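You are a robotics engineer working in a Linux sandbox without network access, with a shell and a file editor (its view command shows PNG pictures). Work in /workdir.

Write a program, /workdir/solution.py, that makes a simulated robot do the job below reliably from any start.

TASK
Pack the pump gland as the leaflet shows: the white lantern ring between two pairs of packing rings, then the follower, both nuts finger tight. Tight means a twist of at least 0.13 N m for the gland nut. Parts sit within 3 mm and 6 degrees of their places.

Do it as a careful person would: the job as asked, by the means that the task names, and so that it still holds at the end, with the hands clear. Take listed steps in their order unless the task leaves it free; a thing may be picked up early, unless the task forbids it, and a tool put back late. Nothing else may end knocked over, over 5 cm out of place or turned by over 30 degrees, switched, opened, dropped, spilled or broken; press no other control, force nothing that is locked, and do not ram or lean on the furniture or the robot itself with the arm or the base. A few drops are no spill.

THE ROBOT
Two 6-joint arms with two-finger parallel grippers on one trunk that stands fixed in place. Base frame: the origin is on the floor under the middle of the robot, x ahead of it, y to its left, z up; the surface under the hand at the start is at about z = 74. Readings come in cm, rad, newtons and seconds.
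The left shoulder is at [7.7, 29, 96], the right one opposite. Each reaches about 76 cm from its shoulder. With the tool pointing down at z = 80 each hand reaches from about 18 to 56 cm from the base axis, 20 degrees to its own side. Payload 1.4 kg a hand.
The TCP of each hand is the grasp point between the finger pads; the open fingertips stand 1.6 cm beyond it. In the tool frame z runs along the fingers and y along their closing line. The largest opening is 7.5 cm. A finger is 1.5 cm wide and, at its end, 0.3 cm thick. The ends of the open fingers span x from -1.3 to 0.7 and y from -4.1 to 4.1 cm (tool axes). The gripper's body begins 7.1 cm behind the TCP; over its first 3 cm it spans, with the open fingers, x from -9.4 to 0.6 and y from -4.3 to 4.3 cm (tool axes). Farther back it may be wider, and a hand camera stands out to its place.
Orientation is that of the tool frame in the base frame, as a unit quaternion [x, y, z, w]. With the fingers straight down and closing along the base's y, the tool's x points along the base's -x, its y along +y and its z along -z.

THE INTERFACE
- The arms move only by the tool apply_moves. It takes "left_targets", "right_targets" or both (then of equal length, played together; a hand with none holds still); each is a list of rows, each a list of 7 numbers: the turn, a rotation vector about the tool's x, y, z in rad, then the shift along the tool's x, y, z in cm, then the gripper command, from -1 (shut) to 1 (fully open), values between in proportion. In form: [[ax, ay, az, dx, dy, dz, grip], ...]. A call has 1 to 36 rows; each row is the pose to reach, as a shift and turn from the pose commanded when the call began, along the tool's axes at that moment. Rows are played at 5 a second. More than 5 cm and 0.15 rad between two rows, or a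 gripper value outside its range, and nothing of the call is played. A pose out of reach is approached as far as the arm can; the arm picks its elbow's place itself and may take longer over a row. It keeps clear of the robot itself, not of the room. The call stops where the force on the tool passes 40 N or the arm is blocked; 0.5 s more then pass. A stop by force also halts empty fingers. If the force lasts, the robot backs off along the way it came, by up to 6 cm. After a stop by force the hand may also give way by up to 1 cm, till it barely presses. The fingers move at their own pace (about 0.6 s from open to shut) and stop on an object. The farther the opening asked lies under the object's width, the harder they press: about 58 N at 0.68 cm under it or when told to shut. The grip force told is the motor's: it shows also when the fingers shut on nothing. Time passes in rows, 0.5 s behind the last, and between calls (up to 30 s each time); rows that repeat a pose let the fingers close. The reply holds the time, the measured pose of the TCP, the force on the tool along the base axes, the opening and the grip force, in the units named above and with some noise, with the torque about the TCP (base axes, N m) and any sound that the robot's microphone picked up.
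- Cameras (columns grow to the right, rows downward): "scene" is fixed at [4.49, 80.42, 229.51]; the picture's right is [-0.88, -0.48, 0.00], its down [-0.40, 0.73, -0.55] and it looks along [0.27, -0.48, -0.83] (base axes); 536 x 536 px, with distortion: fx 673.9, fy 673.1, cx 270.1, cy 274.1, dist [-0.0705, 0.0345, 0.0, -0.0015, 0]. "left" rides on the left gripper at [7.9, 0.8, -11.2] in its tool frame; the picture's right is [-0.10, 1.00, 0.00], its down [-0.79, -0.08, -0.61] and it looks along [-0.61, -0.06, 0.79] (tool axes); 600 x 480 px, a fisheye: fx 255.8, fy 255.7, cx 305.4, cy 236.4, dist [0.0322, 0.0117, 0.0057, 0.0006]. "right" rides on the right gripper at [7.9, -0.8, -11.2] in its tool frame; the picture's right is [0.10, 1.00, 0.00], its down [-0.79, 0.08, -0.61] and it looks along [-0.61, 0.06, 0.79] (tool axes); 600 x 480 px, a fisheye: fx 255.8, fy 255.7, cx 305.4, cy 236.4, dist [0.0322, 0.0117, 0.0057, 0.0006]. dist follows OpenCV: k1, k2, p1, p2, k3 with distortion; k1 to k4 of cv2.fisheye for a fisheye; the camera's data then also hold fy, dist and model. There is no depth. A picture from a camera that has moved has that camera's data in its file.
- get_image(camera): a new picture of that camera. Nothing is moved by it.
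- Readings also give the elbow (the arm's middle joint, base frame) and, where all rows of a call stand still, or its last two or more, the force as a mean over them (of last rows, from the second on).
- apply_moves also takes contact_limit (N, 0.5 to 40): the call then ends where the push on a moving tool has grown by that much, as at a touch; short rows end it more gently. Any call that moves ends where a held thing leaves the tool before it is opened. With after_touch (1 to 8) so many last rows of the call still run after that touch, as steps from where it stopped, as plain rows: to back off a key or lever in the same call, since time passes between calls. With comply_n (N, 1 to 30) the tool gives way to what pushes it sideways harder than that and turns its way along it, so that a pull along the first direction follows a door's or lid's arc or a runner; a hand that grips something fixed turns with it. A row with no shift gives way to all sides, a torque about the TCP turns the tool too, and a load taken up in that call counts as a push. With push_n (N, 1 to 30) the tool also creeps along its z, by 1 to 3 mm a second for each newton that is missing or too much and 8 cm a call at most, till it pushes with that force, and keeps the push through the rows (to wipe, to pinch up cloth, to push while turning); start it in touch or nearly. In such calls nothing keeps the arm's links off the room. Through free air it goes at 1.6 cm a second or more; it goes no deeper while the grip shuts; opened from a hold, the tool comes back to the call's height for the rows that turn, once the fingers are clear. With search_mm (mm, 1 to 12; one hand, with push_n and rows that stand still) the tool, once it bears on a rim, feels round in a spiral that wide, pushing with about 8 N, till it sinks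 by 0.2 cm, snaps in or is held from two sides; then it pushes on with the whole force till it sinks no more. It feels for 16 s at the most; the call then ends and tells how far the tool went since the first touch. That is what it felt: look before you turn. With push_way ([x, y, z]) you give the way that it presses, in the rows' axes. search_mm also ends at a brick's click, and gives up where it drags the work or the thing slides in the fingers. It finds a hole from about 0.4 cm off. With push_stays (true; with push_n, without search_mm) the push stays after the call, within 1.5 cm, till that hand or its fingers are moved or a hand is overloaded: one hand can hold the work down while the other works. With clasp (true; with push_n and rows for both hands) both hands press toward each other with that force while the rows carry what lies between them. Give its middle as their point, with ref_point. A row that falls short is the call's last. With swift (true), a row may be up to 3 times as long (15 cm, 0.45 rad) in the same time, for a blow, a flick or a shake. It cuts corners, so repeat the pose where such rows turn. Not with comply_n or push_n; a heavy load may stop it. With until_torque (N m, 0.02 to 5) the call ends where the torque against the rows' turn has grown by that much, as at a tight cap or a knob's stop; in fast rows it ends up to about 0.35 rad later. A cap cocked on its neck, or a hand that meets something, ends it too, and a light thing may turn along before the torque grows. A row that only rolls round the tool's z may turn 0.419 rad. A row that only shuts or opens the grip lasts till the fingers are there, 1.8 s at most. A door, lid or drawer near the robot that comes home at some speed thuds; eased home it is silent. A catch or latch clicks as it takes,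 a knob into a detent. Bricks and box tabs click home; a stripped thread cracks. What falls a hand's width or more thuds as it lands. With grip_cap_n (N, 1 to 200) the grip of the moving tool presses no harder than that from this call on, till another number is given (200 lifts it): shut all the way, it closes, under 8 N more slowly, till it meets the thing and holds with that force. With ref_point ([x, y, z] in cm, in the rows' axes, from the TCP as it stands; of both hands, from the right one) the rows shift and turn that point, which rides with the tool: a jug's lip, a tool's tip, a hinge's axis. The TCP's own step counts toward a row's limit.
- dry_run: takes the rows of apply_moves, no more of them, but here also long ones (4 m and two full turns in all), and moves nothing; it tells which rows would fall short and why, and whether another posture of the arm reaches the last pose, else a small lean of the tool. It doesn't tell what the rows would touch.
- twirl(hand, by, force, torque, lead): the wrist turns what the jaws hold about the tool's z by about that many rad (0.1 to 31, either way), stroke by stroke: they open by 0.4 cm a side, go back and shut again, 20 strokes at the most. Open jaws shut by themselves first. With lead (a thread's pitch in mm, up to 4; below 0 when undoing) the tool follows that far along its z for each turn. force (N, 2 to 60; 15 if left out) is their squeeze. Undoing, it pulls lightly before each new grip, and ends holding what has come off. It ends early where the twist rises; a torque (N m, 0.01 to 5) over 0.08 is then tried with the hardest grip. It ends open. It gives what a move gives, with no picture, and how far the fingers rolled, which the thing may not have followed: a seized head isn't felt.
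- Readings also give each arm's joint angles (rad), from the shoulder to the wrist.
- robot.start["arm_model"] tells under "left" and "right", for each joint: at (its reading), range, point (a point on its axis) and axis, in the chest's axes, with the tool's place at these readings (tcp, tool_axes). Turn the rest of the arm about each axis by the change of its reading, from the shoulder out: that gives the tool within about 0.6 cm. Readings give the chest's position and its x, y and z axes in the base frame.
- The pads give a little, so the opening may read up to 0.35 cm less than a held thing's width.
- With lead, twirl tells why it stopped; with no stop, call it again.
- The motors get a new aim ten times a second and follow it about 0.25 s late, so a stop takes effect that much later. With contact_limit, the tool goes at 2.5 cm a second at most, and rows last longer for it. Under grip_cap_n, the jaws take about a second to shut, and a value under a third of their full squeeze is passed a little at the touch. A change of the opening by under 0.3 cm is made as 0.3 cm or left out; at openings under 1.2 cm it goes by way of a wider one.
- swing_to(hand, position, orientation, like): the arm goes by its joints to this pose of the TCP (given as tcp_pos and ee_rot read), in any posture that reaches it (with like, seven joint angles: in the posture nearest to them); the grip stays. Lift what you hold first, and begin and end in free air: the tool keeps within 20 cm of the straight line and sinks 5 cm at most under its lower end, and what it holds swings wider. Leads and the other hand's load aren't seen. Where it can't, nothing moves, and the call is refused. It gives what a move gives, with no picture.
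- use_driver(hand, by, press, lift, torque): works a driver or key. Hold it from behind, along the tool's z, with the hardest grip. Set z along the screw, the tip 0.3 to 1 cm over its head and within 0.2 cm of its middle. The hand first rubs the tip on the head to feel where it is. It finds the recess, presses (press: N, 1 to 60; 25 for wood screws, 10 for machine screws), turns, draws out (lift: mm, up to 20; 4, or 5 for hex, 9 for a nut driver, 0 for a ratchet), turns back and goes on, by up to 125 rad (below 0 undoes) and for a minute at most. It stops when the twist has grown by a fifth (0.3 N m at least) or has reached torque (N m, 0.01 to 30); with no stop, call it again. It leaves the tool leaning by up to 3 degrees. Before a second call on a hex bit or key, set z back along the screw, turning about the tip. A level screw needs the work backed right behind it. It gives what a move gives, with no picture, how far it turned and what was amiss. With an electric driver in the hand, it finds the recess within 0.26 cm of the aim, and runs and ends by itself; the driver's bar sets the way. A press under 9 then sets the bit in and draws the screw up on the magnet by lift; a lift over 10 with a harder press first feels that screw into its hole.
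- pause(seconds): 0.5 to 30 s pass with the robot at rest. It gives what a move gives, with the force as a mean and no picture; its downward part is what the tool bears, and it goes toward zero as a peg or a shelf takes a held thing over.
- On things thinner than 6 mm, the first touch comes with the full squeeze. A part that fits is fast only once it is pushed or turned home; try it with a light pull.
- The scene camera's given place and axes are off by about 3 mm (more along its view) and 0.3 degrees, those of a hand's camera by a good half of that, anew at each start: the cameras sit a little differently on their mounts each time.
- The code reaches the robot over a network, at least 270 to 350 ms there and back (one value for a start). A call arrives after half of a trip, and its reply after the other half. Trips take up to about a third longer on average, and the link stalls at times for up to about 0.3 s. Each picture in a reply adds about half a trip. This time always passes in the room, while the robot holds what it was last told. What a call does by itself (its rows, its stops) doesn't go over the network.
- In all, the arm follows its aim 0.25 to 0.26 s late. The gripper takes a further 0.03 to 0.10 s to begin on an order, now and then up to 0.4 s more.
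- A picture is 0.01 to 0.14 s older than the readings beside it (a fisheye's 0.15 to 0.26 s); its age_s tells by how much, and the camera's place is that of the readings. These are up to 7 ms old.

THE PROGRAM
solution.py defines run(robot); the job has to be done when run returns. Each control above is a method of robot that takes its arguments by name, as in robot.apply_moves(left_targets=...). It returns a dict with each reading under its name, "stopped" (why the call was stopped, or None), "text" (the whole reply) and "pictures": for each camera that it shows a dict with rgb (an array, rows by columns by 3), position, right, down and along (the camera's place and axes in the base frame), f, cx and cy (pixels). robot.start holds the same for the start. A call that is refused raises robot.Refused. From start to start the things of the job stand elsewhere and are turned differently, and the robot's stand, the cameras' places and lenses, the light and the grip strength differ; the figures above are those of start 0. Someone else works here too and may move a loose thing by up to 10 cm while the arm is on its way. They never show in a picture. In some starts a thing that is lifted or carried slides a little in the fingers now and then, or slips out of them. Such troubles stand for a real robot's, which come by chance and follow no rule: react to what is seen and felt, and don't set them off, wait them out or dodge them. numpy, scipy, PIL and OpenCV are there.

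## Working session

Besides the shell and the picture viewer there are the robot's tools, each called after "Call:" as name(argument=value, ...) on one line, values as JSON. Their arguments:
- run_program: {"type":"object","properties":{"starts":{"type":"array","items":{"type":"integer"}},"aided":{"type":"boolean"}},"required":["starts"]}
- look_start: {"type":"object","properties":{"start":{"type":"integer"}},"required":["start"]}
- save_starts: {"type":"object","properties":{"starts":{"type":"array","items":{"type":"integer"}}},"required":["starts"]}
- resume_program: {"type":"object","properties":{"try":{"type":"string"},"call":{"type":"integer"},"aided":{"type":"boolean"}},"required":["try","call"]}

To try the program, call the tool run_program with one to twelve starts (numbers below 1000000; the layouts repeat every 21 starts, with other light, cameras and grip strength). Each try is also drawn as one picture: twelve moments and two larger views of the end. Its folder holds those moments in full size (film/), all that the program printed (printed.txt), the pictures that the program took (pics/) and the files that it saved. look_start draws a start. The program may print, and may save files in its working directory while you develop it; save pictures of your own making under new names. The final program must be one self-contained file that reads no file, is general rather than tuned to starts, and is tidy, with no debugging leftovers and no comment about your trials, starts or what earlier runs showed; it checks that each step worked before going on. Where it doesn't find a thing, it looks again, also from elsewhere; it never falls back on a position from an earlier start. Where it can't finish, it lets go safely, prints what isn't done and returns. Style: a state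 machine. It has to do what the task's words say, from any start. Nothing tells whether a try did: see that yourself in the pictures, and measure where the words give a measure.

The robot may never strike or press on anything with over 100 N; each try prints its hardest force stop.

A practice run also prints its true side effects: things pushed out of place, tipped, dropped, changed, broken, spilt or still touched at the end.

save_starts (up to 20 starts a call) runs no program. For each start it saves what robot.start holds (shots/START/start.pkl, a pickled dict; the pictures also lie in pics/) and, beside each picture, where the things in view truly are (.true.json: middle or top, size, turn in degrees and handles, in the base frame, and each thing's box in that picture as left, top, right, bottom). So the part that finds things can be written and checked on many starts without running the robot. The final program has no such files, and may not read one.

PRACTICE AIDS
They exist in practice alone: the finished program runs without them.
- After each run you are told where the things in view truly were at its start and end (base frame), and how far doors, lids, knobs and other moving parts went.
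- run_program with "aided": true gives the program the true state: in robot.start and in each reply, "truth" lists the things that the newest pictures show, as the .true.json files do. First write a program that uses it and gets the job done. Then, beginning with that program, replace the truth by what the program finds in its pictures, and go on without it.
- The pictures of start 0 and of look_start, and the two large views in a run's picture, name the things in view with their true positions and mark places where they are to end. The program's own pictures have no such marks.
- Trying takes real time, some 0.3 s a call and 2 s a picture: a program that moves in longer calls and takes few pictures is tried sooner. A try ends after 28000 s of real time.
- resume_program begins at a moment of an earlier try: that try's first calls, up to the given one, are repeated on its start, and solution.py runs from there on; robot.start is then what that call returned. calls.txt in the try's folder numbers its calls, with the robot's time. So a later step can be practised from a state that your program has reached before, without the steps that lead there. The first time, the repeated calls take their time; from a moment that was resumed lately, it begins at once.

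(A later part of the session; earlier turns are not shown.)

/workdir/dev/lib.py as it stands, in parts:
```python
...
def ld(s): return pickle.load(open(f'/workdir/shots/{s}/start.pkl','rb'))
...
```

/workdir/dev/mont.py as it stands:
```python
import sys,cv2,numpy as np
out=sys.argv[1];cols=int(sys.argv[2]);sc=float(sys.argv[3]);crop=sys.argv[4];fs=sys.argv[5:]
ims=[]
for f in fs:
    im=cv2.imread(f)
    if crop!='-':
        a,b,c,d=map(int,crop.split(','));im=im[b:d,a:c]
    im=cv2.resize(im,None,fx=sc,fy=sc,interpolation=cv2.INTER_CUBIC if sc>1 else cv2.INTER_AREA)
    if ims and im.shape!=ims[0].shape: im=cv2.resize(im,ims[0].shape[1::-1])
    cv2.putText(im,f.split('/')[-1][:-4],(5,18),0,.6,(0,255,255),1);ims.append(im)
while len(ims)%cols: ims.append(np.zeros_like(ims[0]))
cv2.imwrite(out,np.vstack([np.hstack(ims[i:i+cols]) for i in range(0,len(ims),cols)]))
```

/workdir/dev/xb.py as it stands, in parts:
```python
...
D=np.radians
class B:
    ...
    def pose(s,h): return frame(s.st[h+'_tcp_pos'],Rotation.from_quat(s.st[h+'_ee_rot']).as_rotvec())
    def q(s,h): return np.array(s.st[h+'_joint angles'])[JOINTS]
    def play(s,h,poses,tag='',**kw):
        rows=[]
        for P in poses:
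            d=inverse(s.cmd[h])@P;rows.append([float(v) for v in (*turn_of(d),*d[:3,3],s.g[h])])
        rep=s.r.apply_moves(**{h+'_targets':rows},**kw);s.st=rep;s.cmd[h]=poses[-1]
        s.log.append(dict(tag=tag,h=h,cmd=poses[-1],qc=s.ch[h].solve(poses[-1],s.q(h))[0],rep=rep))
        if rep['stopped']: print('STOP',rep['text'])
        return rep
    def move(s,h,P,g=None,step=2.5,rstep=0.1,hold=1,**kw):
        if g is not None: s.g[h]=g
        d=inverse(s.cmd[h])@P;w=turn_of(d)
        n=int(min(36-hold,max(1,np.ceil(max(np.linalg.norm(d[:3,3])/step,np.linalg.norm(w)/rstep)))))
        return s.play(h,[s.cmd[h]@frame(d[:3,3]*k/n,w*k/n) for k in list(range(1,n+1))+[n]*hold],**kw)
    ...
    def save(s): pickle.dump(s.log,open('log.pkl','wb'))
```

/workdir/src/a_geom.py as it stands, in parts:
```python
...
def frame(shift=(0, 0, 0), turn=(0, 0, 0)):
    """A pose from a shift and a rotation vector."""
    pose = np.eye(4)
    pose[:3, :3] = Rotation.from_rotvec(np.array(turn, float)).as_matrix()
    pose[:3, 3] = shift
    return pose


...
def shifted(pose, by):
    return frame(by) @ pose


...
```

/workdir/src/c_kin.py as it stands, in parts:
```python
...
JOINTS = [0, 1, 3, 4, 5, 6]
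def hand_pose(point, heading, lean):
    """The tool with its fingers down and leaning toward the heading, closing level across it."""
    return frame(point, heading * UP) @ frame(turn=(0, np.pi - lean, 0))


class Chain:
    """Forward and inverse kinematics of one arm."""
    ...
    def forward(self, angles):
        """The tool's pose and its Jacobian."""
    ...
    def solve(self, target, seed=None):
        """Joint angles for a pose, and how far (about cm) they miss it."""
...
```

Call:
run_program(starts=[6], aided=true)

```text
start 6: the program ran to its end; ended at 175 s after 133 calls; force stops 0; side effects: none; picture: runs/004_start6/film.png
truly, at the start (base frame, cm): packing ring middle [47.7, 7.3, 74.5], turned -102.0 degrees; packing ring middle [41.2, 14.7, 74.5], turned -90.0 degrees; lantern ring middle [64.9, 16.8, 74.7], turned -111.0 degrees; packing ring middle [54.3, 11.1, 74.5], turned -88.0 degrees; packing ring middle [55.9, 23.1, 74.5], turned -75.0 degrees; gland follower middle [65.8, -26.2, 75.3], turned -80.0 degrees; gland nut middle [46.0, -33.7, 74.5], turned -71.0 degrees; gland nut middle [50.9, -34.4, 74.5], turned -101.0 degrees
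truly, at the end (base frame, cm): packing ring middle [47.7, 7.3, 74.5], turned -102.0 degrees; packing ring middle [41.2, 14.7, 74.5], turned -90.0 degrees; lantern ring middle [64.9, 16.8, 74.7], turned -111.0 degrees; packing ring middle [54.3, 11.1, 74.5], turned -88.0 degrees; packing ring middle [55.9, 23.1, 74.5], turned -75.0 degrees; gland follower middle [65.8, -26.2, 75.3], turned -80.0 degrees; gland nut middle [46.0, -33.7, 74.5], turned -71.0 degrees; gland nut middle [50.9, -34.4, 74.5], turned -101.0 degrees
```

```bash
cd /workdir; cat > tmp/a.py <<'E'
import sys;sys.path.insert(0,'/workdir/dev')
from lib import *
np.set_printoptions(precision=1,suppress=True,linewidth=200)
log=pickle.load(open('runs/004_start6/log.pkl','rb'));st=ld(6)
ch={h:Chain(st['arm_model'][h],frame(st['chest position'])) for h in('left','right')}
q0={}
for e in log:
    if 'qc' not in e: continue
    h=e['h'];r=e['rep'];q=np.array(r[h+'_joint angles'])[JOINTS]
    J=ch[h].forward(q)[1];tau=J.T@np.r_[np.array(r[h+'_force'])/100,r[h+'_wrist_torque']]
    if e['tag']=='hys':
        q0.setdefault(h,e['qc'])
        if h=='right': print(h[0],'cmd',(1e3*(e['qc']-q0[h]))[[0,3]],'q',1e3*(q-q0[h]),'lag',1e3*(e['qc']-q),'tau',np.round(tau,2)*10)
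    else: print(h[0],'move lag',1e3*(e['qc']-q),'tau',np.round(tau,2)*10,'q',q)
E
python3 tmp/a.py; ls runs/004_start6/pics/*.png | xargs -n1 basename | tr '\n' ' '
```

```text
l move lag [-10.8 -16.5  16.1 -18.8 -14.2 -25.7] tau [  3.5  -2.  -14.7  -9.4  -2.    0.8] q [-0.2  0.   1.7  1.4  1.6 -0.2]
r move lag [-10.   26.4 -35.   -8.  -10.1 -16. ] tau [ 4.5 19.3 31.  25.8 -1.2  0.7] q [0.5 0.9 0.9 1.  1.6 0. ]
r cmd [0. 0.] q [  7.  -27.3  27.   -2.    6.1   6. ] lag [ -7.   27.3 -27.    2.   -6.1  -6. ] tau [ 4.4 23.3 38.3 31.8 -1.1  0.3]
r cmd [3. 6.] q [  7.  -25.3  24.   -2.    6.1   6. ] lag [ -4.   28.3 -21.    8.   -0.1  -0. ] tau [ 1.9 16.  29.1 25.1 -0.7  0.1]
r cmd [ 6. 12.] q [  8.  -20.3  24.   -2.    8.1   6. ] lag [ -2.   26.3 -18.   14.    3.9   6. ] tau [-1.8 19.  33.3 28.3 -0.  -0.7]
r cmd [ 9. 18.] q [ 10.  -16.3  22.    4.    8.1  10. ] lag [ -1.   25.3 -13.   14.    9.9   8. ] tau [-4.2 23.7 38.7 31.8  0.9 -1.3]
r cmd [12. 24.] q [10.  -6.3 13.  14.   8.1 15. ] lag [ 2.  18.3 -1.  10.  15.9  9. ] tau [ 2.6 21.5 36.8 30.9 -1.8 -0.3]
r cmd [15. 30.] q [12.   0.7  4.  25.  13.1 20. ] lag [ 3.  14.3 11.   5.  16.9 10. ] tau [-0.9  3.1 10.2 10.4 -0.5 -1.1]
r cmd [18. 36.] q [12.   0.7 11.  25.  17.1 26. ] lag [ 6.  17.3  7.  11.  18.9 10. ] tau [-4.4 -0.   4.8  5.7  0.8 -1.1]
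r cmd [21. 42.] q [12.   0.7 17.  26.  24.1 33. ] lag [ 9.  20.3  4.  16.  17.9  9. ] tau [ 1.1 -6.8 -3.4 -0.1 -0.9 -0.8]
r cmd [18. 36.] q [14.   0.7 17.  26.  24.1 33. ] lag [ 4.  17.3  1.  10.  11.9  3. ] tau [-1.7 -2.6  4.6  7.  -0.4  0.2]
r cmd [15. 30.] q [12.   0.7 17.  26.  22.1 33. ] lag [ 3.  14.3 -2.   4.   7.9 -3. ] tau [ 0.   0.3  5.2  6.1 -0.1  0.1]
r cmd [12. 24.] q [10.   0.7 17.  26.  22.1 33. ] lag [ 2.  11.4 -5.  -2.   1.9 -9. ] tau [-4.3 12.3 18.3 14.4  1.  -0.1]
r cmd [ 9. 18.] q [10.   0.7 15.  26.  22.1 33. ] lag [ -1.    8.4  -6.   -8.   -4.1 -15. ] tau [ 1.7 -0.8  0.9  2.  -0.8  0.6]
r cmd [ 6. 12.] q [10.   0.7 15.  26.  20.1 27. ] lag [ -4.    5.4  -9.  -14.   -8.1 -15. ] tau [-0.4 12.4 18.9 15.4  0.5  0.1]
r cmd [3. 6.] q [ 7.   0.7 15.  25.  18.1 19. ] lag [ -4.    2.4 -12.  -19.  -12.1 -13. ] tau [-3.4 14.1 17.6 12.9  1.3  0.4]
r cmd [0. 0.] q [ 7.   0.7 15.  25.  18.1 13. ] lag [ -7.   -0.6 -15.  -25.  -18.1 -13. ] tau [ 2.5 20.9 27.5 20.7 -0.2  0.7]
r cmd [-3. -6.] q [ 5.   0.7 13.  16.  10.1  6. ] lag [ -8.   -3.7 -16.  -22.  -16.1 -12. ] tau [ 6.9 15.3 20.6 15.9 -1.4  1.1]
r cmd [ -6. -12.] q [ 5.   0.7 13.   2.   8.1  3. ] lag [-11.   -6.7 -19.  -14.  -20.1 -15. ] tau [1.1 7.1 6.8 4.1 0.5 0.5]
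r cmd [ -9. -18.] q [-2.   0.7 13.  -3.  -1.9 -8. ] lag [ -7.   -9.7 -22.  -15.  -16.1 -10. ] tau [ 2.8  7.2  5.7  2.7 -0.4  1.1]
r cmd [-12. -24.] q [-2.   0.7 -1.  -5.  -1.9 -8. ] lag [-10.  -12.7 -11.  -19.  -22.1 -16. ] tau [ 5.  18.7 21.2 14.5 -1.1  0.7]
r cmd [-15. -30.] q [ -9.    0.7  -3.   -5.  -12.9 -16. ] lag [ -6.  -15.7 -12.  -25.  -17.1 -14. ] tau [-2.7 17.1 19.4 13.4  1.1  0.4]
r cmd [-18. -36.] q [ -9.   -1.3  -3.  -24.  -14.9 -25. ] lag [ -9.  -16.7 -15.  -12.  -21.1 -11. ] tau [  4.6  -6.7 -11.3  -9.3  -0.9   1. ]
r cmd [-21. -42.] q [ -9.   -1.3  -3.  -24.  -15.9 -27. ] lag [-12.  -19.7 -18.  -18.  -26.1 -15. ] tau [ 2.1 14.7 14.8  9.3  0.   0.4]
r cmd [-24. -48.] q [-16.   -1.3  -4.  -30.  -28.9 -35. ] lag [ -8.  -22.7 -20.  -18.  -19.1 -13. ] tau [ 1.5 16.7 16.3  9.8 -0.1  0.8]
r cmd [-27. -54.] q [-18.   -1.3  -4.  -38.  -35.9 -42. ] lag [ -9.  -25.7 -22.9 -16.  -18.1 -12. ] tau [ 2.6 15.  11.8  5.5 -0.1  0.6]
r cmd [-24. -48.] q [-19.   -1.3 -17.  -38.  -35.9 -42. ] lag [ -5.  -22.7  -7.  -10.  -12.1  -6. ] tau [ 6.9 15.  17.1 11.7 -1.7  0.6]
r cmd [-21. -42.] q [-18.   -1.3 -20.  -37.  -35.9 -42. ] lag [ -3.  -19.7  -1.   -5.   -6.1  -0. ] tau [ 0.3 21.1 23.8 16.   0.2  0.3]
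r cmd [-18. -36.] q [-16.   -1.3 -22.  -37.  -33.9 -42. ] lag [ -2.  -16.7   4.    1.   -2.1   6. ] tau [ 3.2 13.7 16.5 11.5 -0.4 -0.8]
r cmd [-15. -30.] q [-16.   -1.3 -22.  -37.  -33.9 -42. ] lag [  1.  -13.6   7.    7.    3.9  12. ] tau [  4.   -3.4 -11.5 -12.2  -1.3  -0.3]
r cmd [-12. -24.] q [-14.   -1.3 -22.  -33.  -33.9 -35. ] lag [  2.  -10.6  10.    9.    9.9  11. ] tau [-0.8  4.7  4.4  2.1  0.1 -0.7]
r cmd [ -9. -18.] q [-12.   -1.3 -22.  -33.  -31.9 -29. ] lag [ 3.  -7.6 13.  15.  13.9 11. ] tau [ -1.2 -13.2 -22.2 -19.3  -0.5  -0.6]
r cmd [ -6. -12.] q [-12.   -1.3 -17.  -21.  -28.9 -25. ] lag [ 6.  -4.6 11.   9.  16.9 13. ] tau [ 1.   4.2  7.9  6.8 -0.8 -0.3]
r cmd [-3. -6.] q [-12.   -1.3 -17.  -10.  -24.9 -18. ] lag [ 9.  -1.7 14.   4.  18.9 12. ] tau [-6.1 13.2 18.  13.6  1.5 -1.2]
r cmd [0. 0.] q [-12.   -1.3 -13.   -7.  -19.9  -9. ] lag [12.   1.3 13.   7.  19.9  9. ] tau [-5.2 -5.  -8.1 -7.1  0.8 -1.1]
r cmd [3. 6.] q [ -7.   -1.3 -13.   -7.  -14.9  -8. ] lag [10.   4.3 16.  13.  20.9 14. ] tau [ -3.2 -11.3 -11.6  -7.3   0.4  -0.4]
r cmd [ 6. 12.] q [-5.  -1.3 -4.  -3.  -8.9 -1. ] lag [11.   7.3 10.  15.  20.9 13. ] tau [-1.3 -6.4 -7.5 -5.5 -0.4 -0.6]
r cmd [ 9. 18.] q [-2.  -1.3  1.  -2.  -5.9  1. ] lag [11.  10.3  8.  20.  23.9 17. ] tau [ -2.1 -14.9 -19.2 -14.5  -0.   -0.8]
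r move lag [ -1.1 -23.   18.    9.5  -9.2  -9. ] tau [  6.1  -6.5 -18.2 -12.3  -2.7   0.8] q [-0.1  0.3  1.5  1.3  1.6 -0.1]
l move lag [  5.4  43.4 -43.6  17.9  13.4 -18.7] tau [-3.6 19.5 33.6 30.   0.2  0.8] q [0.7 1.  0.8 0.7 1.6 0. ]
l move lag [ -7.4 -29.   20.6 -10.8 -19.3 -22.8] tau [  3.1  -3.9 -21.8 -16.1  -1.2   1.1] q [ 0.4  0.3  1.8  0.5  1.5 -0.1]
l move lag [  2.7  35.1 -34.5  25.   15.9  17.3] tau [-1.7 12.5 28.2 19.5  0.8 -1.1] q [ 0.5  0.7  1.4  0.6  1.6 -0. ]
l move lag [ -5.4  32.1   8.4 -28.6 -16.  -23.2] tau [ 0.3 -8.8 -4.9  0.2  0.   0.9] q [ 0.5  0.7  1.5  0.5  1.5 -0.3]
l move lag [  5.6 -23.8   9.3 -24.6  15.1  22.4] tau [  0.9   0.3 -16.7 -12.2  -1.   -0.1] q [0.5 0.7 1.7 0.2 1.7 0.3]
l move lag [ 10.6 -23.2  29.4   6.  -16.8 -18.5] tau [ -1.2   1.5 -16.2 -13.3   0.7   1.2] q [0.5 0.4 1.9 0.2 1.6 0. ]
l move lag [  0.6  22.6  -8.   20.2 -10.   -6.8] tau [-0.2 17.3 33.5 28.7  0.3  0.3] q [0.2 1.  0.9 0.6 1.6 0. ]
l move lag [ -3.6  32.3  14.2 -26.  -16.1 -19.3] tau [  1.3 -11.6  -5.7  -0.4  -0.6   1.5] q [ 0.2  1.1  1.   0.4  1.4 -0.2]
l move lag [  4.8  30.6 -23.1  14.9  17.1  19.7] tau [-4.1 15.3 28.2 20.8  1.2 -2.2] q [0.3 1.1 1.1 0.4 1.8 0.2]
l move lag [  3.4 -33.4  11.1  13.3 -13.7 -15.3] tau [ 2.4  5.8 -2.7 -5.8 -0.6  1.1] q [0.2 0.9 1.1 0.6 1.6 0. ]
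r move lag [ 12.1  30.4 -34.  -18.8   1.6  13.7] tau [-1.9 16.7 30.9 26.   0.5 -0.3] q [ 0.1  1.   0.9  0.6  1.6 -0. ]
r move lag [  7.6  25.5  29.9 -32.2  19.9  14.5] tau [ -0.7 -13.9  -8.6  -2.3   0.2  -0.6] q [0.1 1.  1.  0.4 1.8 0.3]
r move lag [ -7.3  32.6 -20.3  12.  -23.6 -13. ] tau [ 9.6  6.1 22.8 18.9 -2.7  2.1] q [ 0.   1.   1.1  0.4  1.4 -0.3]
r move lag [ 12.9 -37.3   9.4  15.6  22.8  16.8] tau [ -6.2  -0.1 -11.1 -11.4   1.1  -0.8] q [ 0.1  0.9  1.1  0.5  1.6 -0. ]
r move lag [ -8.7 -28.7   9.8 -16.7  11.7  -5.4] tau [ -4.1  -3.3 -21.8 -15.9   1.8  -0.5] q [-0.1  0.5  1.8  0.5  1.6  0. ]
r move lag [  3.   25.8  19.8 -35.7  15.6  11.6] tau [  0.7 -13.   -7.7  -0.4  -0.6  -0.7] q [-0.1  0.5  1.9  0.3  1.7  0.3]
r move lag [-10.8  -5.8  11.4 -17.8 -19.5 -17.1] tau [  3.   -5.7 -15.1  -8.2  -0.5   0.4] q [-0.1  0.5  2.1  0.   1.4 -0.3]
r move lag [10.4 -5.9  4.9 21.7 19.5 13.3] tau [ -4.9  -2.5 -15.6 -11.    1.8  -1.2] q [-0.1  0.1  2.2  0.1  1.5 -0. ]
r move lag [  2.9  30.7 -30.1  22.9  15.7   4.7] tau [-5.9 10.  27.9 19.4  1.5 -0.7] q [-0.1  0.6  1.6  0.6  1.6 -0. ]
r move lag [  5.7  22.4  19.2 -22.8  21.9  14.8] tau [  2.9 -12.   -8.9  -2.2  -1.8  -0.2] q [-0.1  0.7  1.6  0.4  1.7  0.3]
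r move lag [-10.7 -22.2   9.7 -14.5 -22.4 -17. ] tau [  1.6   1.  -11.9  -8.1   0.    0.4] q [-0.1  0.7  1.9  0.1  1.4 -0.3]
r move lag [  6.8 -14.6  14.8  16.5  19.9  14. ] tau [ -3.7  -2.9 -18.6 -13.1   1.1  -1.1] q [-0.1  0.3  2.   0.2  1.5 -0. ]
l move lag [ 12.8 -21.9  22.7   6.3 -11.2 -10.3] tau [ -5.2  -2.9 -19.9 -15.7   2.4  -1.8] q [ 0.5  0.1  1.9  0.8  1.1 -0.9]
r move lag [  3.1  24.9 -21.7  15.3 -16.2  11.1] tau [ 1.9  9.6 23.3 15.3  1.6 -2.3] q [0.6 0.5 1.5 1.2 1.6 0.6]
r move lag [  3.1  22.9 -19.7  15.3 -16.2  10.1] tau [-0.9  7.6 23.3 16.8  2.1 -2.4] q [0.6 0.5 1.5 1.2 1.6 0.6]
r move lag [  8.7  22.9 -20.2  14.8 -14.2 -15.6] tau [-5.9  6.  15.6 10.4  3.2  0.4] q [ 0.7  0.5  1.4  1.2  1.6 -0.1]
000_left.png 000_right.png 000_scene.png 013_right.png 024_right.png 035_right.png 045_right.png 064_left.png 075_left.png 086_left.png 096_left.png 105_left.png 107_left.png 110_left.png 113_left.png 116_left.png 118_left.png 122_right.png 124_right.png 127_right.png 131_right.png 133_right.png 135_right.png 139_right.png 141_right.png 143_right.png 148_left.png 150_right.png 151_scene.png 153_left.png 154_right.png 155_scene.png 157_left.png 158_right.png 159_scene.png 
```

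```bash
cd /workdir; cat > tmp/a.py <<'E'
import sys;sys.path.insert(0,'/workdir/dev')
from lib import *
np.set_printoptions(precision=1,suppress=True,linewidth=200)
log=pickle.load(open('runs/004_start6/log.pkl','rb'));st=ld(6)
ch={h:Chain(st['arm_model'][h],frame(st['chest position'])) for h in('left','right')}
q0={}
for e in log:
    if e['tag']!='hys': continue
    h=e['h'];r=e['rep'];q=np.array(r[h+'_joint angles'])[JOINTS]
    P=frame(r[h+'_tcp_pos'],Rotation.from_quat(r[h+'_ee_rot']).as_rotvec())
    q0.setdefault(h,e['qc'])
    if h=='left': print(h[0],(1e3*(e['qc']-q0[h]))[0].round(),'q',1e3*(q-q0[h]),'lag',1e3*(e['qc']-q),'cart lag mm',10*(e['cmd'][:3,3]-P[:3,3]),'fk-rd',10*(ch[h].forward(q)[0]-P)[:3,3],r[h+'_force'])
for h in ('left','right'): print([e['rep']['right_joint angles'] for e in log if e['tag']=='hys' and e['h']==h][:4])
E
python3 tmp/a.py; cd runs/004_start6/pics; python3 /workdir/dev/mont.py /workdir/tmp/m.jpg 4 1.6 170,40,440,290 {105,107,110,113,116,118}_left.png {122,124,127,131,133,135}_right.png;  python3 /workdir/dev/mont.py /workdir/tmp/m2.jpg 3 2 130,20,460,330 {148,153,157}_left.png
```

```text
l 0.0 q [ -6.4 -35.3  26.5 -20.8 -19.4  10.7] lag [  6.4  35.3 -26.5  20.8  19.4 -10.7] cart lag mm [ -1.3   0.2 -13.7] fk-rd [-0.4 -0.2  0.2] [-8.8, 8.3, -1.7]
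l 3.0 q [ -4.4 -35.3  26.5 -20.8 -10.4  10.7] lag [  7.4  38.3 -23.4  26.8  16.4  -4.7] cart lag mm [ -3.1   0.8 -17.2] fk-rd [0.3 0.2 0.4] [-5.7, 5.1, -1.2]
l 6.0 q [ -2.4 -32.3  25.5  -9.8  -7.4  10.7] lag [  8.4  38.3 -19.4  21.8  19.4   1.3] cart lag mm [ -3.4   0.4 -17.8] fk-rd [0.1 0.1 0.5] [-7.6, 7.1, -1.2]
l 9.0 q [  0.6 -25.3  25.5  -2.8   1.6  12.7] lag [  8.4  34.3 -16.5  20.8  16.4   5.3] cart lag mm [ -3.7   0.3 -16.6] fk-rd [0.4 0.3 0.2] [-1.1, 1.3, 0.5]
l 12.0 q [  5.6 -21.3  25.5   4.2   8.6  12.7] lag [  6.4  33.3 -13.5  19.8  15.4  11.3] cart lag mm [ -4.    0.7 -17.9] fk-rd [-0.1 -0.2 -0.7] [-8.1, 7.3, -0.9]
l 15.0 q [  5.6 -16.3  25.5  11.2  12.6  12.7] lag [  9.4  31.3 -10.5  18.8  17.4  17.3] cart lag mm [ -5.1   0.1 -17.1] fk-rd [ 0.2  0.3 -0.2] [-6.7, 6.6, 0.0]
l 18.0 q [  7.6 -11.3  25.5  19.2  15.6  13.7] lag [10.4 29.3 -7.5 16.8 20.4 22.3] cart lag mm [ -5.4  -0.  -16.2] fk-rd [0.2 0.3 0.3] [-7.7, 6.5, -1.6]
l 21.0 q [14.6 -2.3 23.5 33.2 25.6 26.7] lag [ 6.4 23.3 -2.5  8.9 16.4 15.3] cart lag mm [ -3.5   0.3 -13.2] fk-rd [ 0.  -0.4  0.6] [-5.9, 5.5, -2.1]
l 18.0 q [14.6 -2.3 23.5 33.2 25.6 26.7] lag [ 3.4 20.3 -5.6  2.9 10.4  9.3] cart lag mm [-1.2 -0.3 -9.7] fk-rd [-0.1 -0.4  0.6] [-5.1, 5.6, 0.7]
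l 15.0 q [14.6 -0.3  9.5 33.2 25.6 24.7] lag [ 0.4 15.3  5.4 -3.1  4.4  5.3] cart lag mm [ -1.3   0.9 -11.4] fk-rd [-0.4 -0.2 -0.6] [-9.8, 8.8, -1.9]
l 12.0 q [12.6 -2.3  7.5 32.2 24.6 24.7] lag [-0.6 14.4  4.4 -8.1 -0.6 -0.7] cart lag mm [ 0.4  0.5 -8.9] fk-rd [0.2 0.2 0.3] [3.6, -2.5, 1.2]
l 9.0 q [11.6 -2.3  7.5 32.2 22.6 24.7] lag [ -2.6  11.4   1.4 -14.1  -4.6  -6.7] cart lag mm [ 2.3 -0.5 -5.3] fk-rd [ 0.  -0.1  0.3] [1.2, -2.0, 0.8]
l 6.0 q [ 9.6 -2.3  7.5 32.2 22.6 22.7] lag [ -3.6   8.4  -1.6 -20.1 -10.6 -10.7] cart lag mm [ 4.2 -1.5 -1.6] fk-rd [0.5 0.4 0.4] [-6.1, 3.9, -0.3]
l 3.0 q [ 9.6 -2.3  7.5 25.2 22.6 22.7] lag [ -6.6   5.4  -4.6 -19.1 -16.6 -16.7] cart lag mm [ 4.9 -1.5  0.9] fk-rd [ 0.  -0.1  0.1] [0.7, -1.8, 0.9]
l 0.0 q [ 7.6 -2.3  7.5 16.2 12.6 19.7] lag [ -7.6   2.4  -7.6 -16.1 -12.6 -19.7] cart lag mm [ 6.1 -0.1  3.6] fk-rd [0.2 0.3 0.2] [-0.1, -1.2, 0.2]
l -3.0 q [ 5.6 -2.3  7.5 14.2 10.6 12.7] lag [ -8.6  -0.6 -10.6 -20.1 -16.6 -18.7] cart lag mm [ 7.2 -1.1  6.7] fk-rd [ 0.2  0.3 -0.2] [1.6, -0.7, -0.8]
l -6.0 q [ 2.6 -2.3  7.5 11.2  6.6  5.7] lag [ -8.6  -3.7 -13.6 -23.1 -18.6 -17.7] cart lag mm [ 8.3 -2.  10. ] fk-rd [ 0.5  0.6 -0.2] [-6.8, 4.8, -2.9]
l -9.0 q [-1.4 -2.3  5.5  4.2 -0.4  1.7] lag [ -7.6  -6.7 -14.5 -22.1 -17.6 -19.7] cart lag mm [ 8.  -2.3 12.1] fk-rd [ 0.4  0.5 -0.3] [2.6, -2.9, 0.8]
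l -12.0 q [-4.4 -2.3 -4.5 -8.8 -5.4 -5.3] lag [ -7.6  -9.7  -7.6 -15.1 -18.6 -18.7] cart lag mm [ 5.6 -0.8 10.2] fk-rd [ 0.2  0.4 -0.6] [-1.5, 0.3, -1.5]
l -15.0 q [ -8.4  -4.3  -4.5 -16.8 -15.4 -15.3] lag [ -6.6 -10.7 -10.5 -13.1 -14.6 -14.7] cart lag mm [ 5.6 -0.8 12.6] fk-rd [0.2 0.5 0.3] [4.2, -4.2, 0.6]
l -18.0 q [-11.4  -4.3  -4.5 -18.8 -19.4 -20.3] lag [ -6.6 -13.7 -13.5 -17.2 -16.6 -15.7] cart lag mm [ 6.1 -3.  16.4] fk-rd [-0.3 -0.6  0.4] [-0.1, -1.0, -1.4]
l -21.0 q [-16.4  -4.3  -8.5 -18.8 -26.4 -24.3] lag [ -4.6 -16.7 -12.5 -23.2 -15.6 -17.7] cart lag mm [ 6.6 -4.4 19.2] fk-rd [ 0.1 -0.6  0.9] [-5.0, 3.1, -2.2]
l -24.0 q [-18.4  -4.3 -11.5 -27.8 -31.4 -34.3] lag [ -5.6 -19.7 -12.4 -20.2 -16.6 -13.7] cart lag mm [ 6.6 -3.3 19.8] fk-rd [ 0.4 -0.1 -0. ] [2.3, -2.6, -0.8]
l -27.0 q [-20.4  -6.3 -11.5 -34.8 -38.4 -36.3] lag [ -6.6 -20.7 -15.4 -19.2 -15.6 -17.7] cart lag mm [ 7.1 -2.9 22.8] fk-rd [ 0.1 -0.3  1.1] [4.4, -4.0, -0.2]
l -24.0 q [-20.4  -4.3 -11.5 -34.8 -38.4 -36.3] lag [ -3.6 -19.7 -12.5 -13.2  -9.6 -11.7] cart lag mm [ 5.  -2.5 18.6] fk-rd [-0.  -0.1 -0.3] [-2.7, 1.4, -2.6]
l -21.0 q [-20.4  -6.3 -13.5 -34.8 -38.4 -36.3] lag [ -0.6 -14.7  -7.6  -7.1  -3.6  -5.7] cart lag mm [ 3.1 -2.  14.5] fk-rd [ 0.5 -0.1  1.5] [0.6, -1.0, -0.8]
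l -18.0 q [-18.4  -4.3 -13.5 -32.8 -36.4 -36.3] lag [  0.4 -13.6  -4.6  -3.1   0.4   0.3] cart lag mm [ 1.6 -0.6 10.4] fk-rd [ 0.2  0.7 -0.2] [-5.4, 3.9, -3.3]
l -15.0 q [-16.4  -4.3 -13.5 -32.8 -36.4 -34.3] lag [  1.4 -10.6  -1.6   2.9   6.4   4.3] cart lag mm [-0.2  0.1  6.3] fk-rd [-0.3  0.2 -0.4] [1.4, -1.3, -1.5]
l -12.0 q [-15.4  -6.3  -1.5 -32.8 -36.4 -34.3] lag [  3.4  -5.6 -10.6   8.9  12.4  10.3] cart lag mm [ 0.  -0.4  6.9] fk-rd [0.1 0.2 0.6] [6.2, -4.3, 0.6]
l -9.0 q [-15.4  -4.3  -2.5 -32.8 -35.4 -34.3] lag [ 6.4 -4.6 -6.6 14.9 17.4 16.3] cart lag mm [-2.  -0.1  3.3] fk-rd [ 0.5  0.3 -0. ] [1.1, -0.1, -0.3]
l -6.0 q [-13.4  -6.3   9.5 -32.8 -28.4 -26.3] lag [  7.4   0.3 -15.6  20.9  16.4  14.3] cart lag mm [-2.4 -1.1  3.5] fk-rd [ 0.3 -0.   0.6] [4.2, -2.8, 0.8]
l -3.0 q [-11.4  -4.3   9.5 -30.8 -24.4 -22.3] lag [  8.4   1.3 -12.6  24.9  18.4  16.3] cart lag mm [-4.4 -0.6  0.1] fk-rd [-0.4 -0.2 -0.6] [3.1, -0.1, 1.0]
l 0.0 q [ -8.4  -4.3   9.5 -29.8 -17.4 -22.3] lag [ 8.4  4.3 -9.6 29.9 17.4 22.3] cart lag mm [-5.6  0.6 -3.2] fk-rd [ 0.   0.2 -0.4] [4.5, -3.5, 0.3]
l 3.0 q [ -6.4  -4.3   9.5 -18.8 -14.4 -15.3] lag [ 9.4  7.3 -6.6 24.9 20.4 21.3] cart lag mm [-5.8  0.1 -5. ] fk-rd [-0.3 -0.1  0.1] [1.0, 0.2, 0.3]
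l 6.0 q [ -1.4  -4.3   9.5 -11.8  -3.4  -5.3] lag [ 7.4 10.3 -3.6 23.9 15.4 17.3] cart lag mm [-5.5  0.8 -7.7] fk-rd [ 0.1 -0.3  0.1] [4.8, -2.4, 1.3]
l 9.0 q [ 2.6 -4.3  9.5  4.2  5.6 -1.3] lag [ 6.4 13.3 -0.6 13.9 12.4 19.3] cart lag mm [-4.3  0.5 -8.9] fk-rd [0.2 0.2 0.5] [-4.6, 4.9, -1.7]
[[-0.148, 0.272, 0.0, 1.525, 1.34, 1.58, -0.141], [-0.148, 0.272, 0.0, 1.527, 1.34, 1.58, -0.141], [-0.148, 0.272, 0.0, 1.527, 1.34, 1.58, -0.141], [-0.15, 0.272, 0.0, 1.527, 1.34, 1.578, -0.141]]
[[0.475, 0.855, 0.0, 0.89, 0.97, 1.595, 0.038], [0.475, 0.857, 0.0, 0.887, 0.97, 1.595, 0.038], [0.476, 0.862, 0.0, 0.887, 0.97, 1.597, 0.038], [0.478, 0.866, 0.0, 0.885, 0.976, 1.597, 0.042]]
```

View /workdir/tmp/m.jpg

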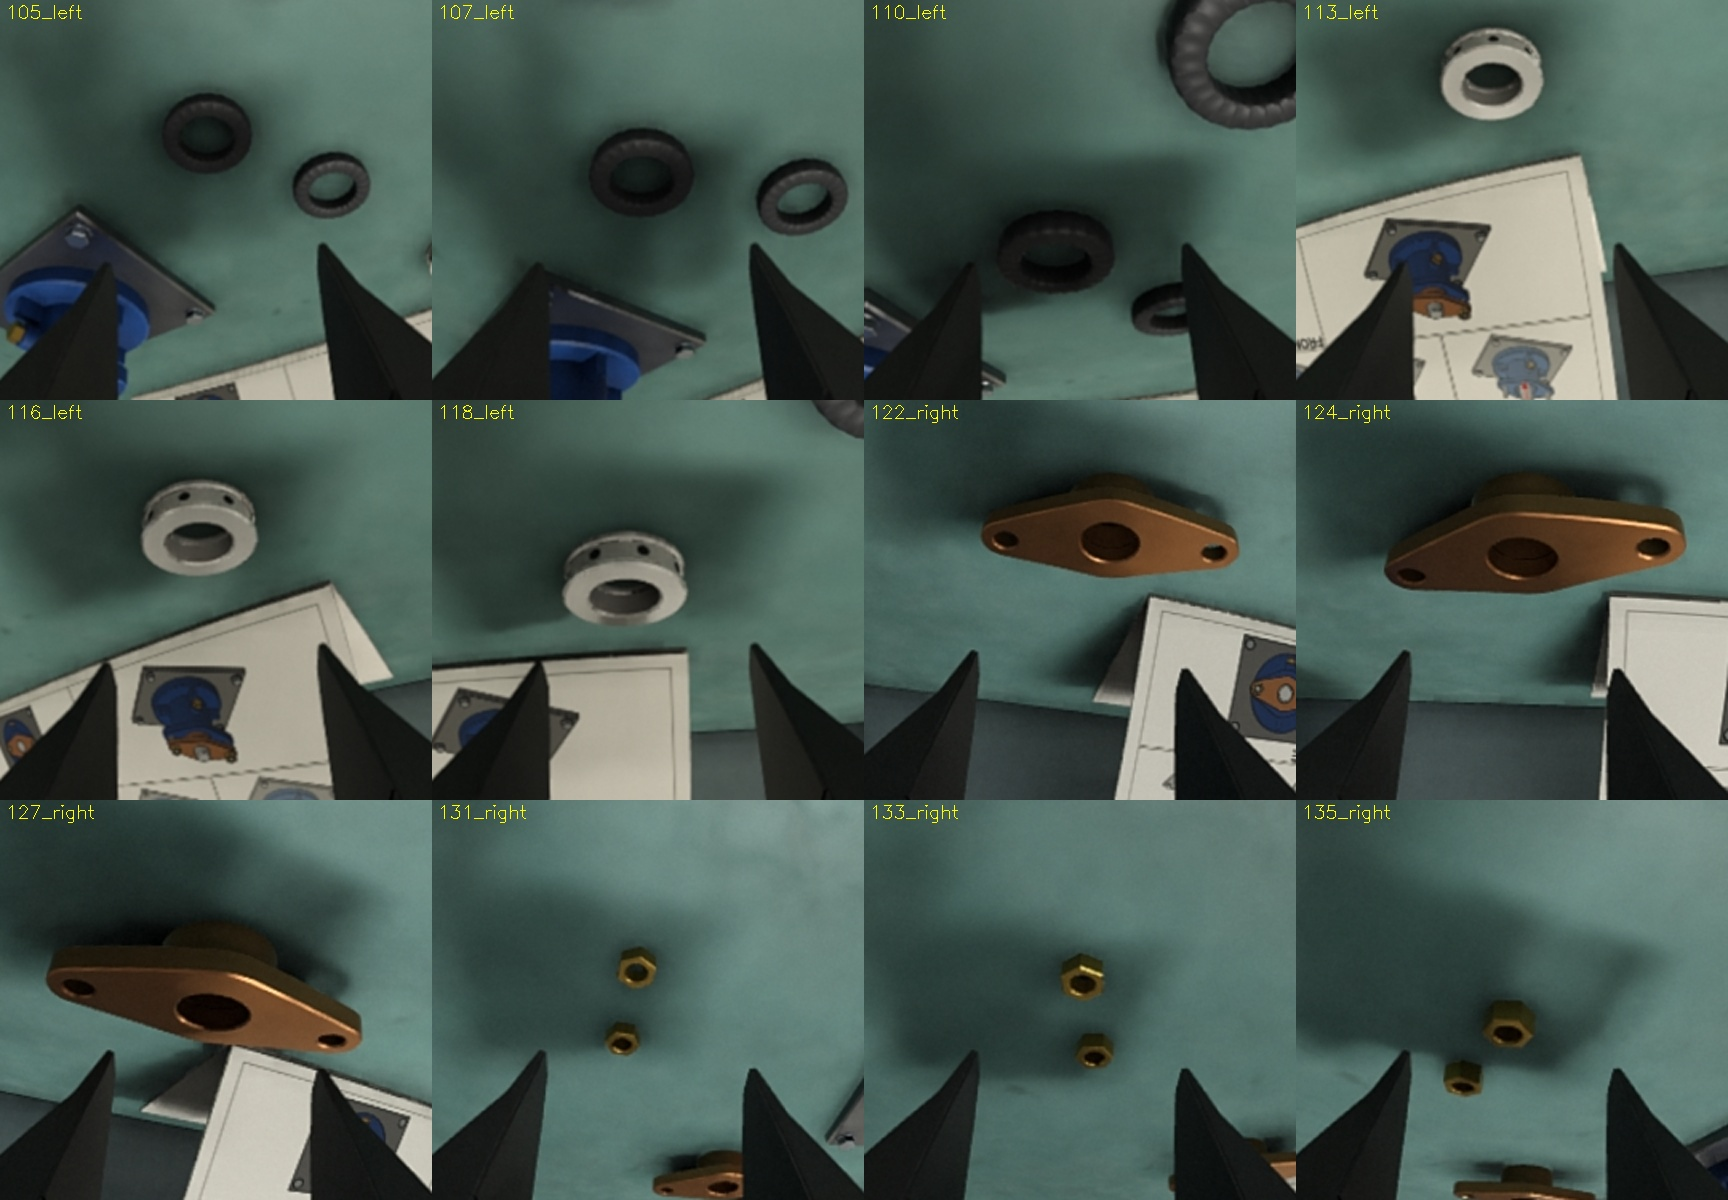

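View /workdir/tmp/m2.jpg

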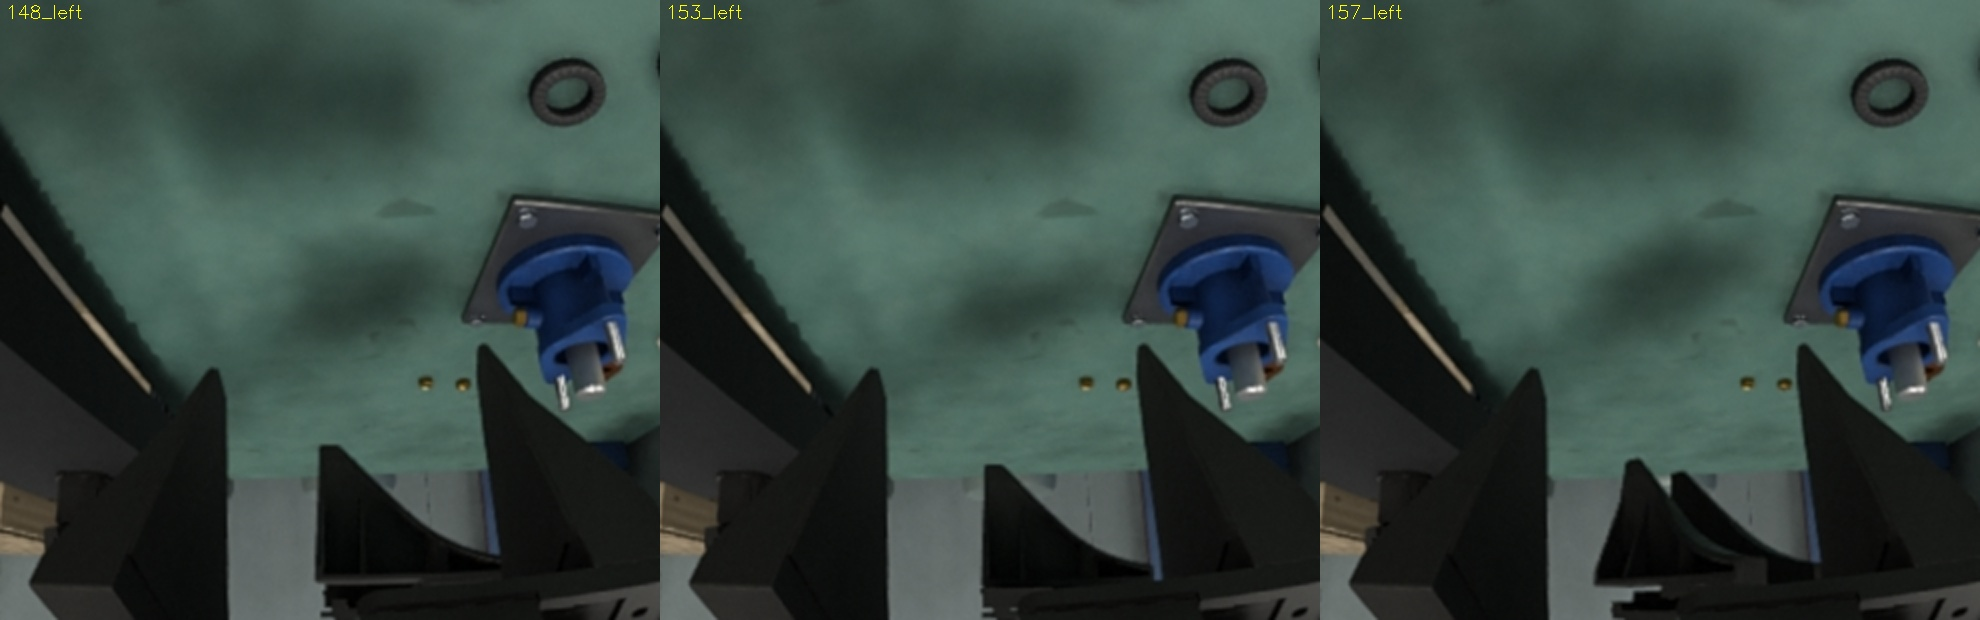

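```bash
cd /workdir; cat src/a_geom.py src/c_kin.py dev/xb.py > solution.py; cat >> solution.py <<'E'
def run(robot):
    b=B(robot);h='right';C=b.ch[h]
    def rep(tag):
        P=b.pose(h);qc=C.solve(b.cmd[h],b.q(h))[0];q=C.solve(P,b.q(h))[0]
        print('%-10s'%tag,'t%6.1f'%b.st['t'],'err mm',np.round(10*(P-b.cmd[h])[:3,3],1),'lag',np.round(1e3*(qc-q)),'F',b.st[h+'_force'],b.st.get(h+'_mean force'))
    def line(P,n,hold=0,**kw):
        A=b.cmd[h];b.play(h,[shifted(A,(P-A)[:3,3]*k/n) for k in list(range(1,n+1))+[n]*hold],**kw)
    try:
        b.move('left',hand_pose([28,35,100],0,0))
        P=hand_pose([54,-5,90],D(25),D(25))
        b.move(h,P);rep('arrive')
        for t in(1,3,8): b.st=robot.pause(seconds=t);rep('pause')
        for n in(3,10,30):
            for i in range(4):
                line(shifted(P,[0,0,4]),4);rep('up')
                line(P,n);rep('down%d'%n)
        line(shifted(P,[0,0,5]),4);line(shifted(P,[0,0,2]),10);rep('d')
        for i in range(7): line(shifted(b.cmd[h],[0,0,-.15]),1);rep('step1')
        for i in range(7): line(shifted(b.cmd[h],[0,0,-.15]),5);rep('step5')
        rng=np.random.default_rng(0)
        for per,amp in((4,1.0),(6,1.0),(2,1.0),(2,2.0)):
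          for i in range(4):
            T=shifted(P,rng.uniform(-.5,.5,3)+[0,0,2]);q0=C.solve(T,b.q(h))[0]
            A=np.array([15,40,40,35,30,25])*1e-3*amp*[1,1,-1,-1,1,1]
            if amp>1: A*=[1,.5,.5,1,1,1]
            b.play(h,[C.forward(q0+A*(1-k/35)*np.cos(2*np.pi*k/per)*min(1,(k+1)/2))[0] for k in range(36)]);rep('deg%d'%per)
    finally: b.save()
E
```

```text
(no output)
```

Call:
run_program(starts=[6])

```text
start 6: the program crashed; ended at 210 s after 58 calls; force stops 0; side effects: none; picture: runs/005_start6/film.png
truly, at the start (base frame, cm): packing ring middle [47.7, 7.3, 74.5], turned -102.0 degrees; packing ring middle [41.2, 14.7, 74.5], turned -90.0 degrees; lantern ring middle [64.9, 16.8, 74.7], turned -111.0 degrees; packing ring middle [54.3, 11.1, 74.5], turned -88.0 degrees; packing ring middle [55.9, 23.1, 74.5], turned -75.0 degrees; gland follower middle [65.8, -26.2, 75.3], turned -80.0 degrees; gland nut middle [46.0, -33.7, 74.5], turned -71.0 degrees; gland nut middle [50.9, -34.4, 74.5], turned -101.0 degrees
truly, at the end (base frame, cm): packing ring middle [47.7, 7.3, 74.5], turned -102.0 degrees; packing ring middle [41.2, 14.7, 74.5], turned -90.0 degrees; lantern ring middle [64.9, 16.8, 74.7], turned -111.0 degrees; packing ring middle [54.3, 11.1, 74.5], turned -88.0 degrees; packing ring middle [55.9, 23.1, 74.5], turned -75.0 degrees; gland follower middle [65.8, -26.2, 75.3], turned -80.0 degrees; gland nut middle [46.0, -33.7, 74.5], turned -71.0 degrees; gland nut middle [50.9, -34.4, 74.5], turned -101.0 degrees; leaflet middle [81.7, -1.6, 87.3], turned -91.0 degrees
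    t 106.3 err mm [ -2.8  -1.4 -12.2] lag [ -1. -25.   5. -11.  -5.  -5.] F [9.7, 5.3, 1.6] None
step5      t 108.2 err mm [ -2.7  -1.2 -13.1] lag [ -2. -26.   4.  -9.  -5.  -5.] F [9.6, 5.9, 2.5] None
step5      t 110.1 err mm [ -2.4  -1.5 -11.8] lag [ -1. -28.  11. -15.  -5.  -4.] F [4.4, 2.9, -0.2] None
step5      t 112.0 err mm [ -1.8  -0.9 -10.1] lag [ -2. -27.  16. -16.  -6.  -4.] F [8.6, 4.9, 1.5] None
deg4       t 120.1 err mm [-0.7 -1.  -7.2] lag [  1. -15.   3.  -4.  -1.   1.] F [7.1, 4.3, 2.6] None
deg4       t 128.2 err mm [ -0.9  -1.2 -11.4] lag [  2. -22.   1.  -3.   1.  -1.] F [5.2, 2.8, 1.1] None
deg4       t 136.3 err mm [-0.4 -0.7  1.9] lag [ 1.  2.  4. -6.  1.  0.] F [-4.3, -2.7, -1.8] None
deg4       t 144.6 err mm [0.8 1.  3.4] lag [-1.  2.  7. -1. -0. -1.] F [3.1, 2.1, 1.8] None
deg6       t 152.7 err mm [-2.  -1.4 -8.9] lag [  0. -18.   4. -10.  -2.   0.] F [-6.1, -2.9, -2.6] None
deg6       t 160.8 err mm [-1.4 -1.7 -5.6] lag [  2. -12.   3.  -9.   2.   4.] F [0.7, -0.5, -0.3] None
deg6       t 168.8 err mm [ 0.1 -0.6 -3.1] lag [ 1. -8.  5. -4.  1.  2.] F [-0.9, 0.2, -1.7] None
deg6       t 176.9 err mm [-0.4 -0.3 -5.9] lag [  1. -14.   4.  -4.   3.   3.] F [-1.5, -0.7, -1.6] None
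deg2       t 185.0 err mm [0.9 1.8 3.4] lag [-2.  2.  7.  1. -2. -4.] F [-1.5, 0.1, 0.5] None
deg2       t 193.1 err mm [1.3 0.8 7.6] lag [-1. 18. -9. 11. -1. -2.] F [-10.9, -6.2, -3.2] None
deg2       t 201.2 err mm [ 0.6  0.  -6.9] lag [ -0. -20.  12.  -4.  -3.   1.] F [-3.2, -0.6, -2.1] None
deg2       t 209.3 err mm [ 1.5 -0.8 -2.4] lag [ 1. -8.  5.  1. -2.  3.] F [-5.7, -2.6, -1.2] None
Traceback (most recent call last):
  File "solution.py", line 195, in run
    b.play(h,[C.forward(q0+A*(1-k/35)*np.cos(2*np.pi*k/per)*min(1,(k+1)/2))[0] for k in range(36)]);rep('deg%d'%per)
    ~~~~~~^^^^^^^^^^^^^^^^^^^^^^^^^^^^^^^^^^^^^^^^^^^^^^^^^^^^^^^^^^^^^^^^^^^^^^^^^^^^^^^^^^^^^^^^^
  File "solution.py", line 158, in play
    rep=s.r.apply_moves(**{h+'_targets':rows},**kw);s.st=rep;s.cmd[h]=poses[-1]
Refused: row 3 steps farther than a row can; nothing moved
```

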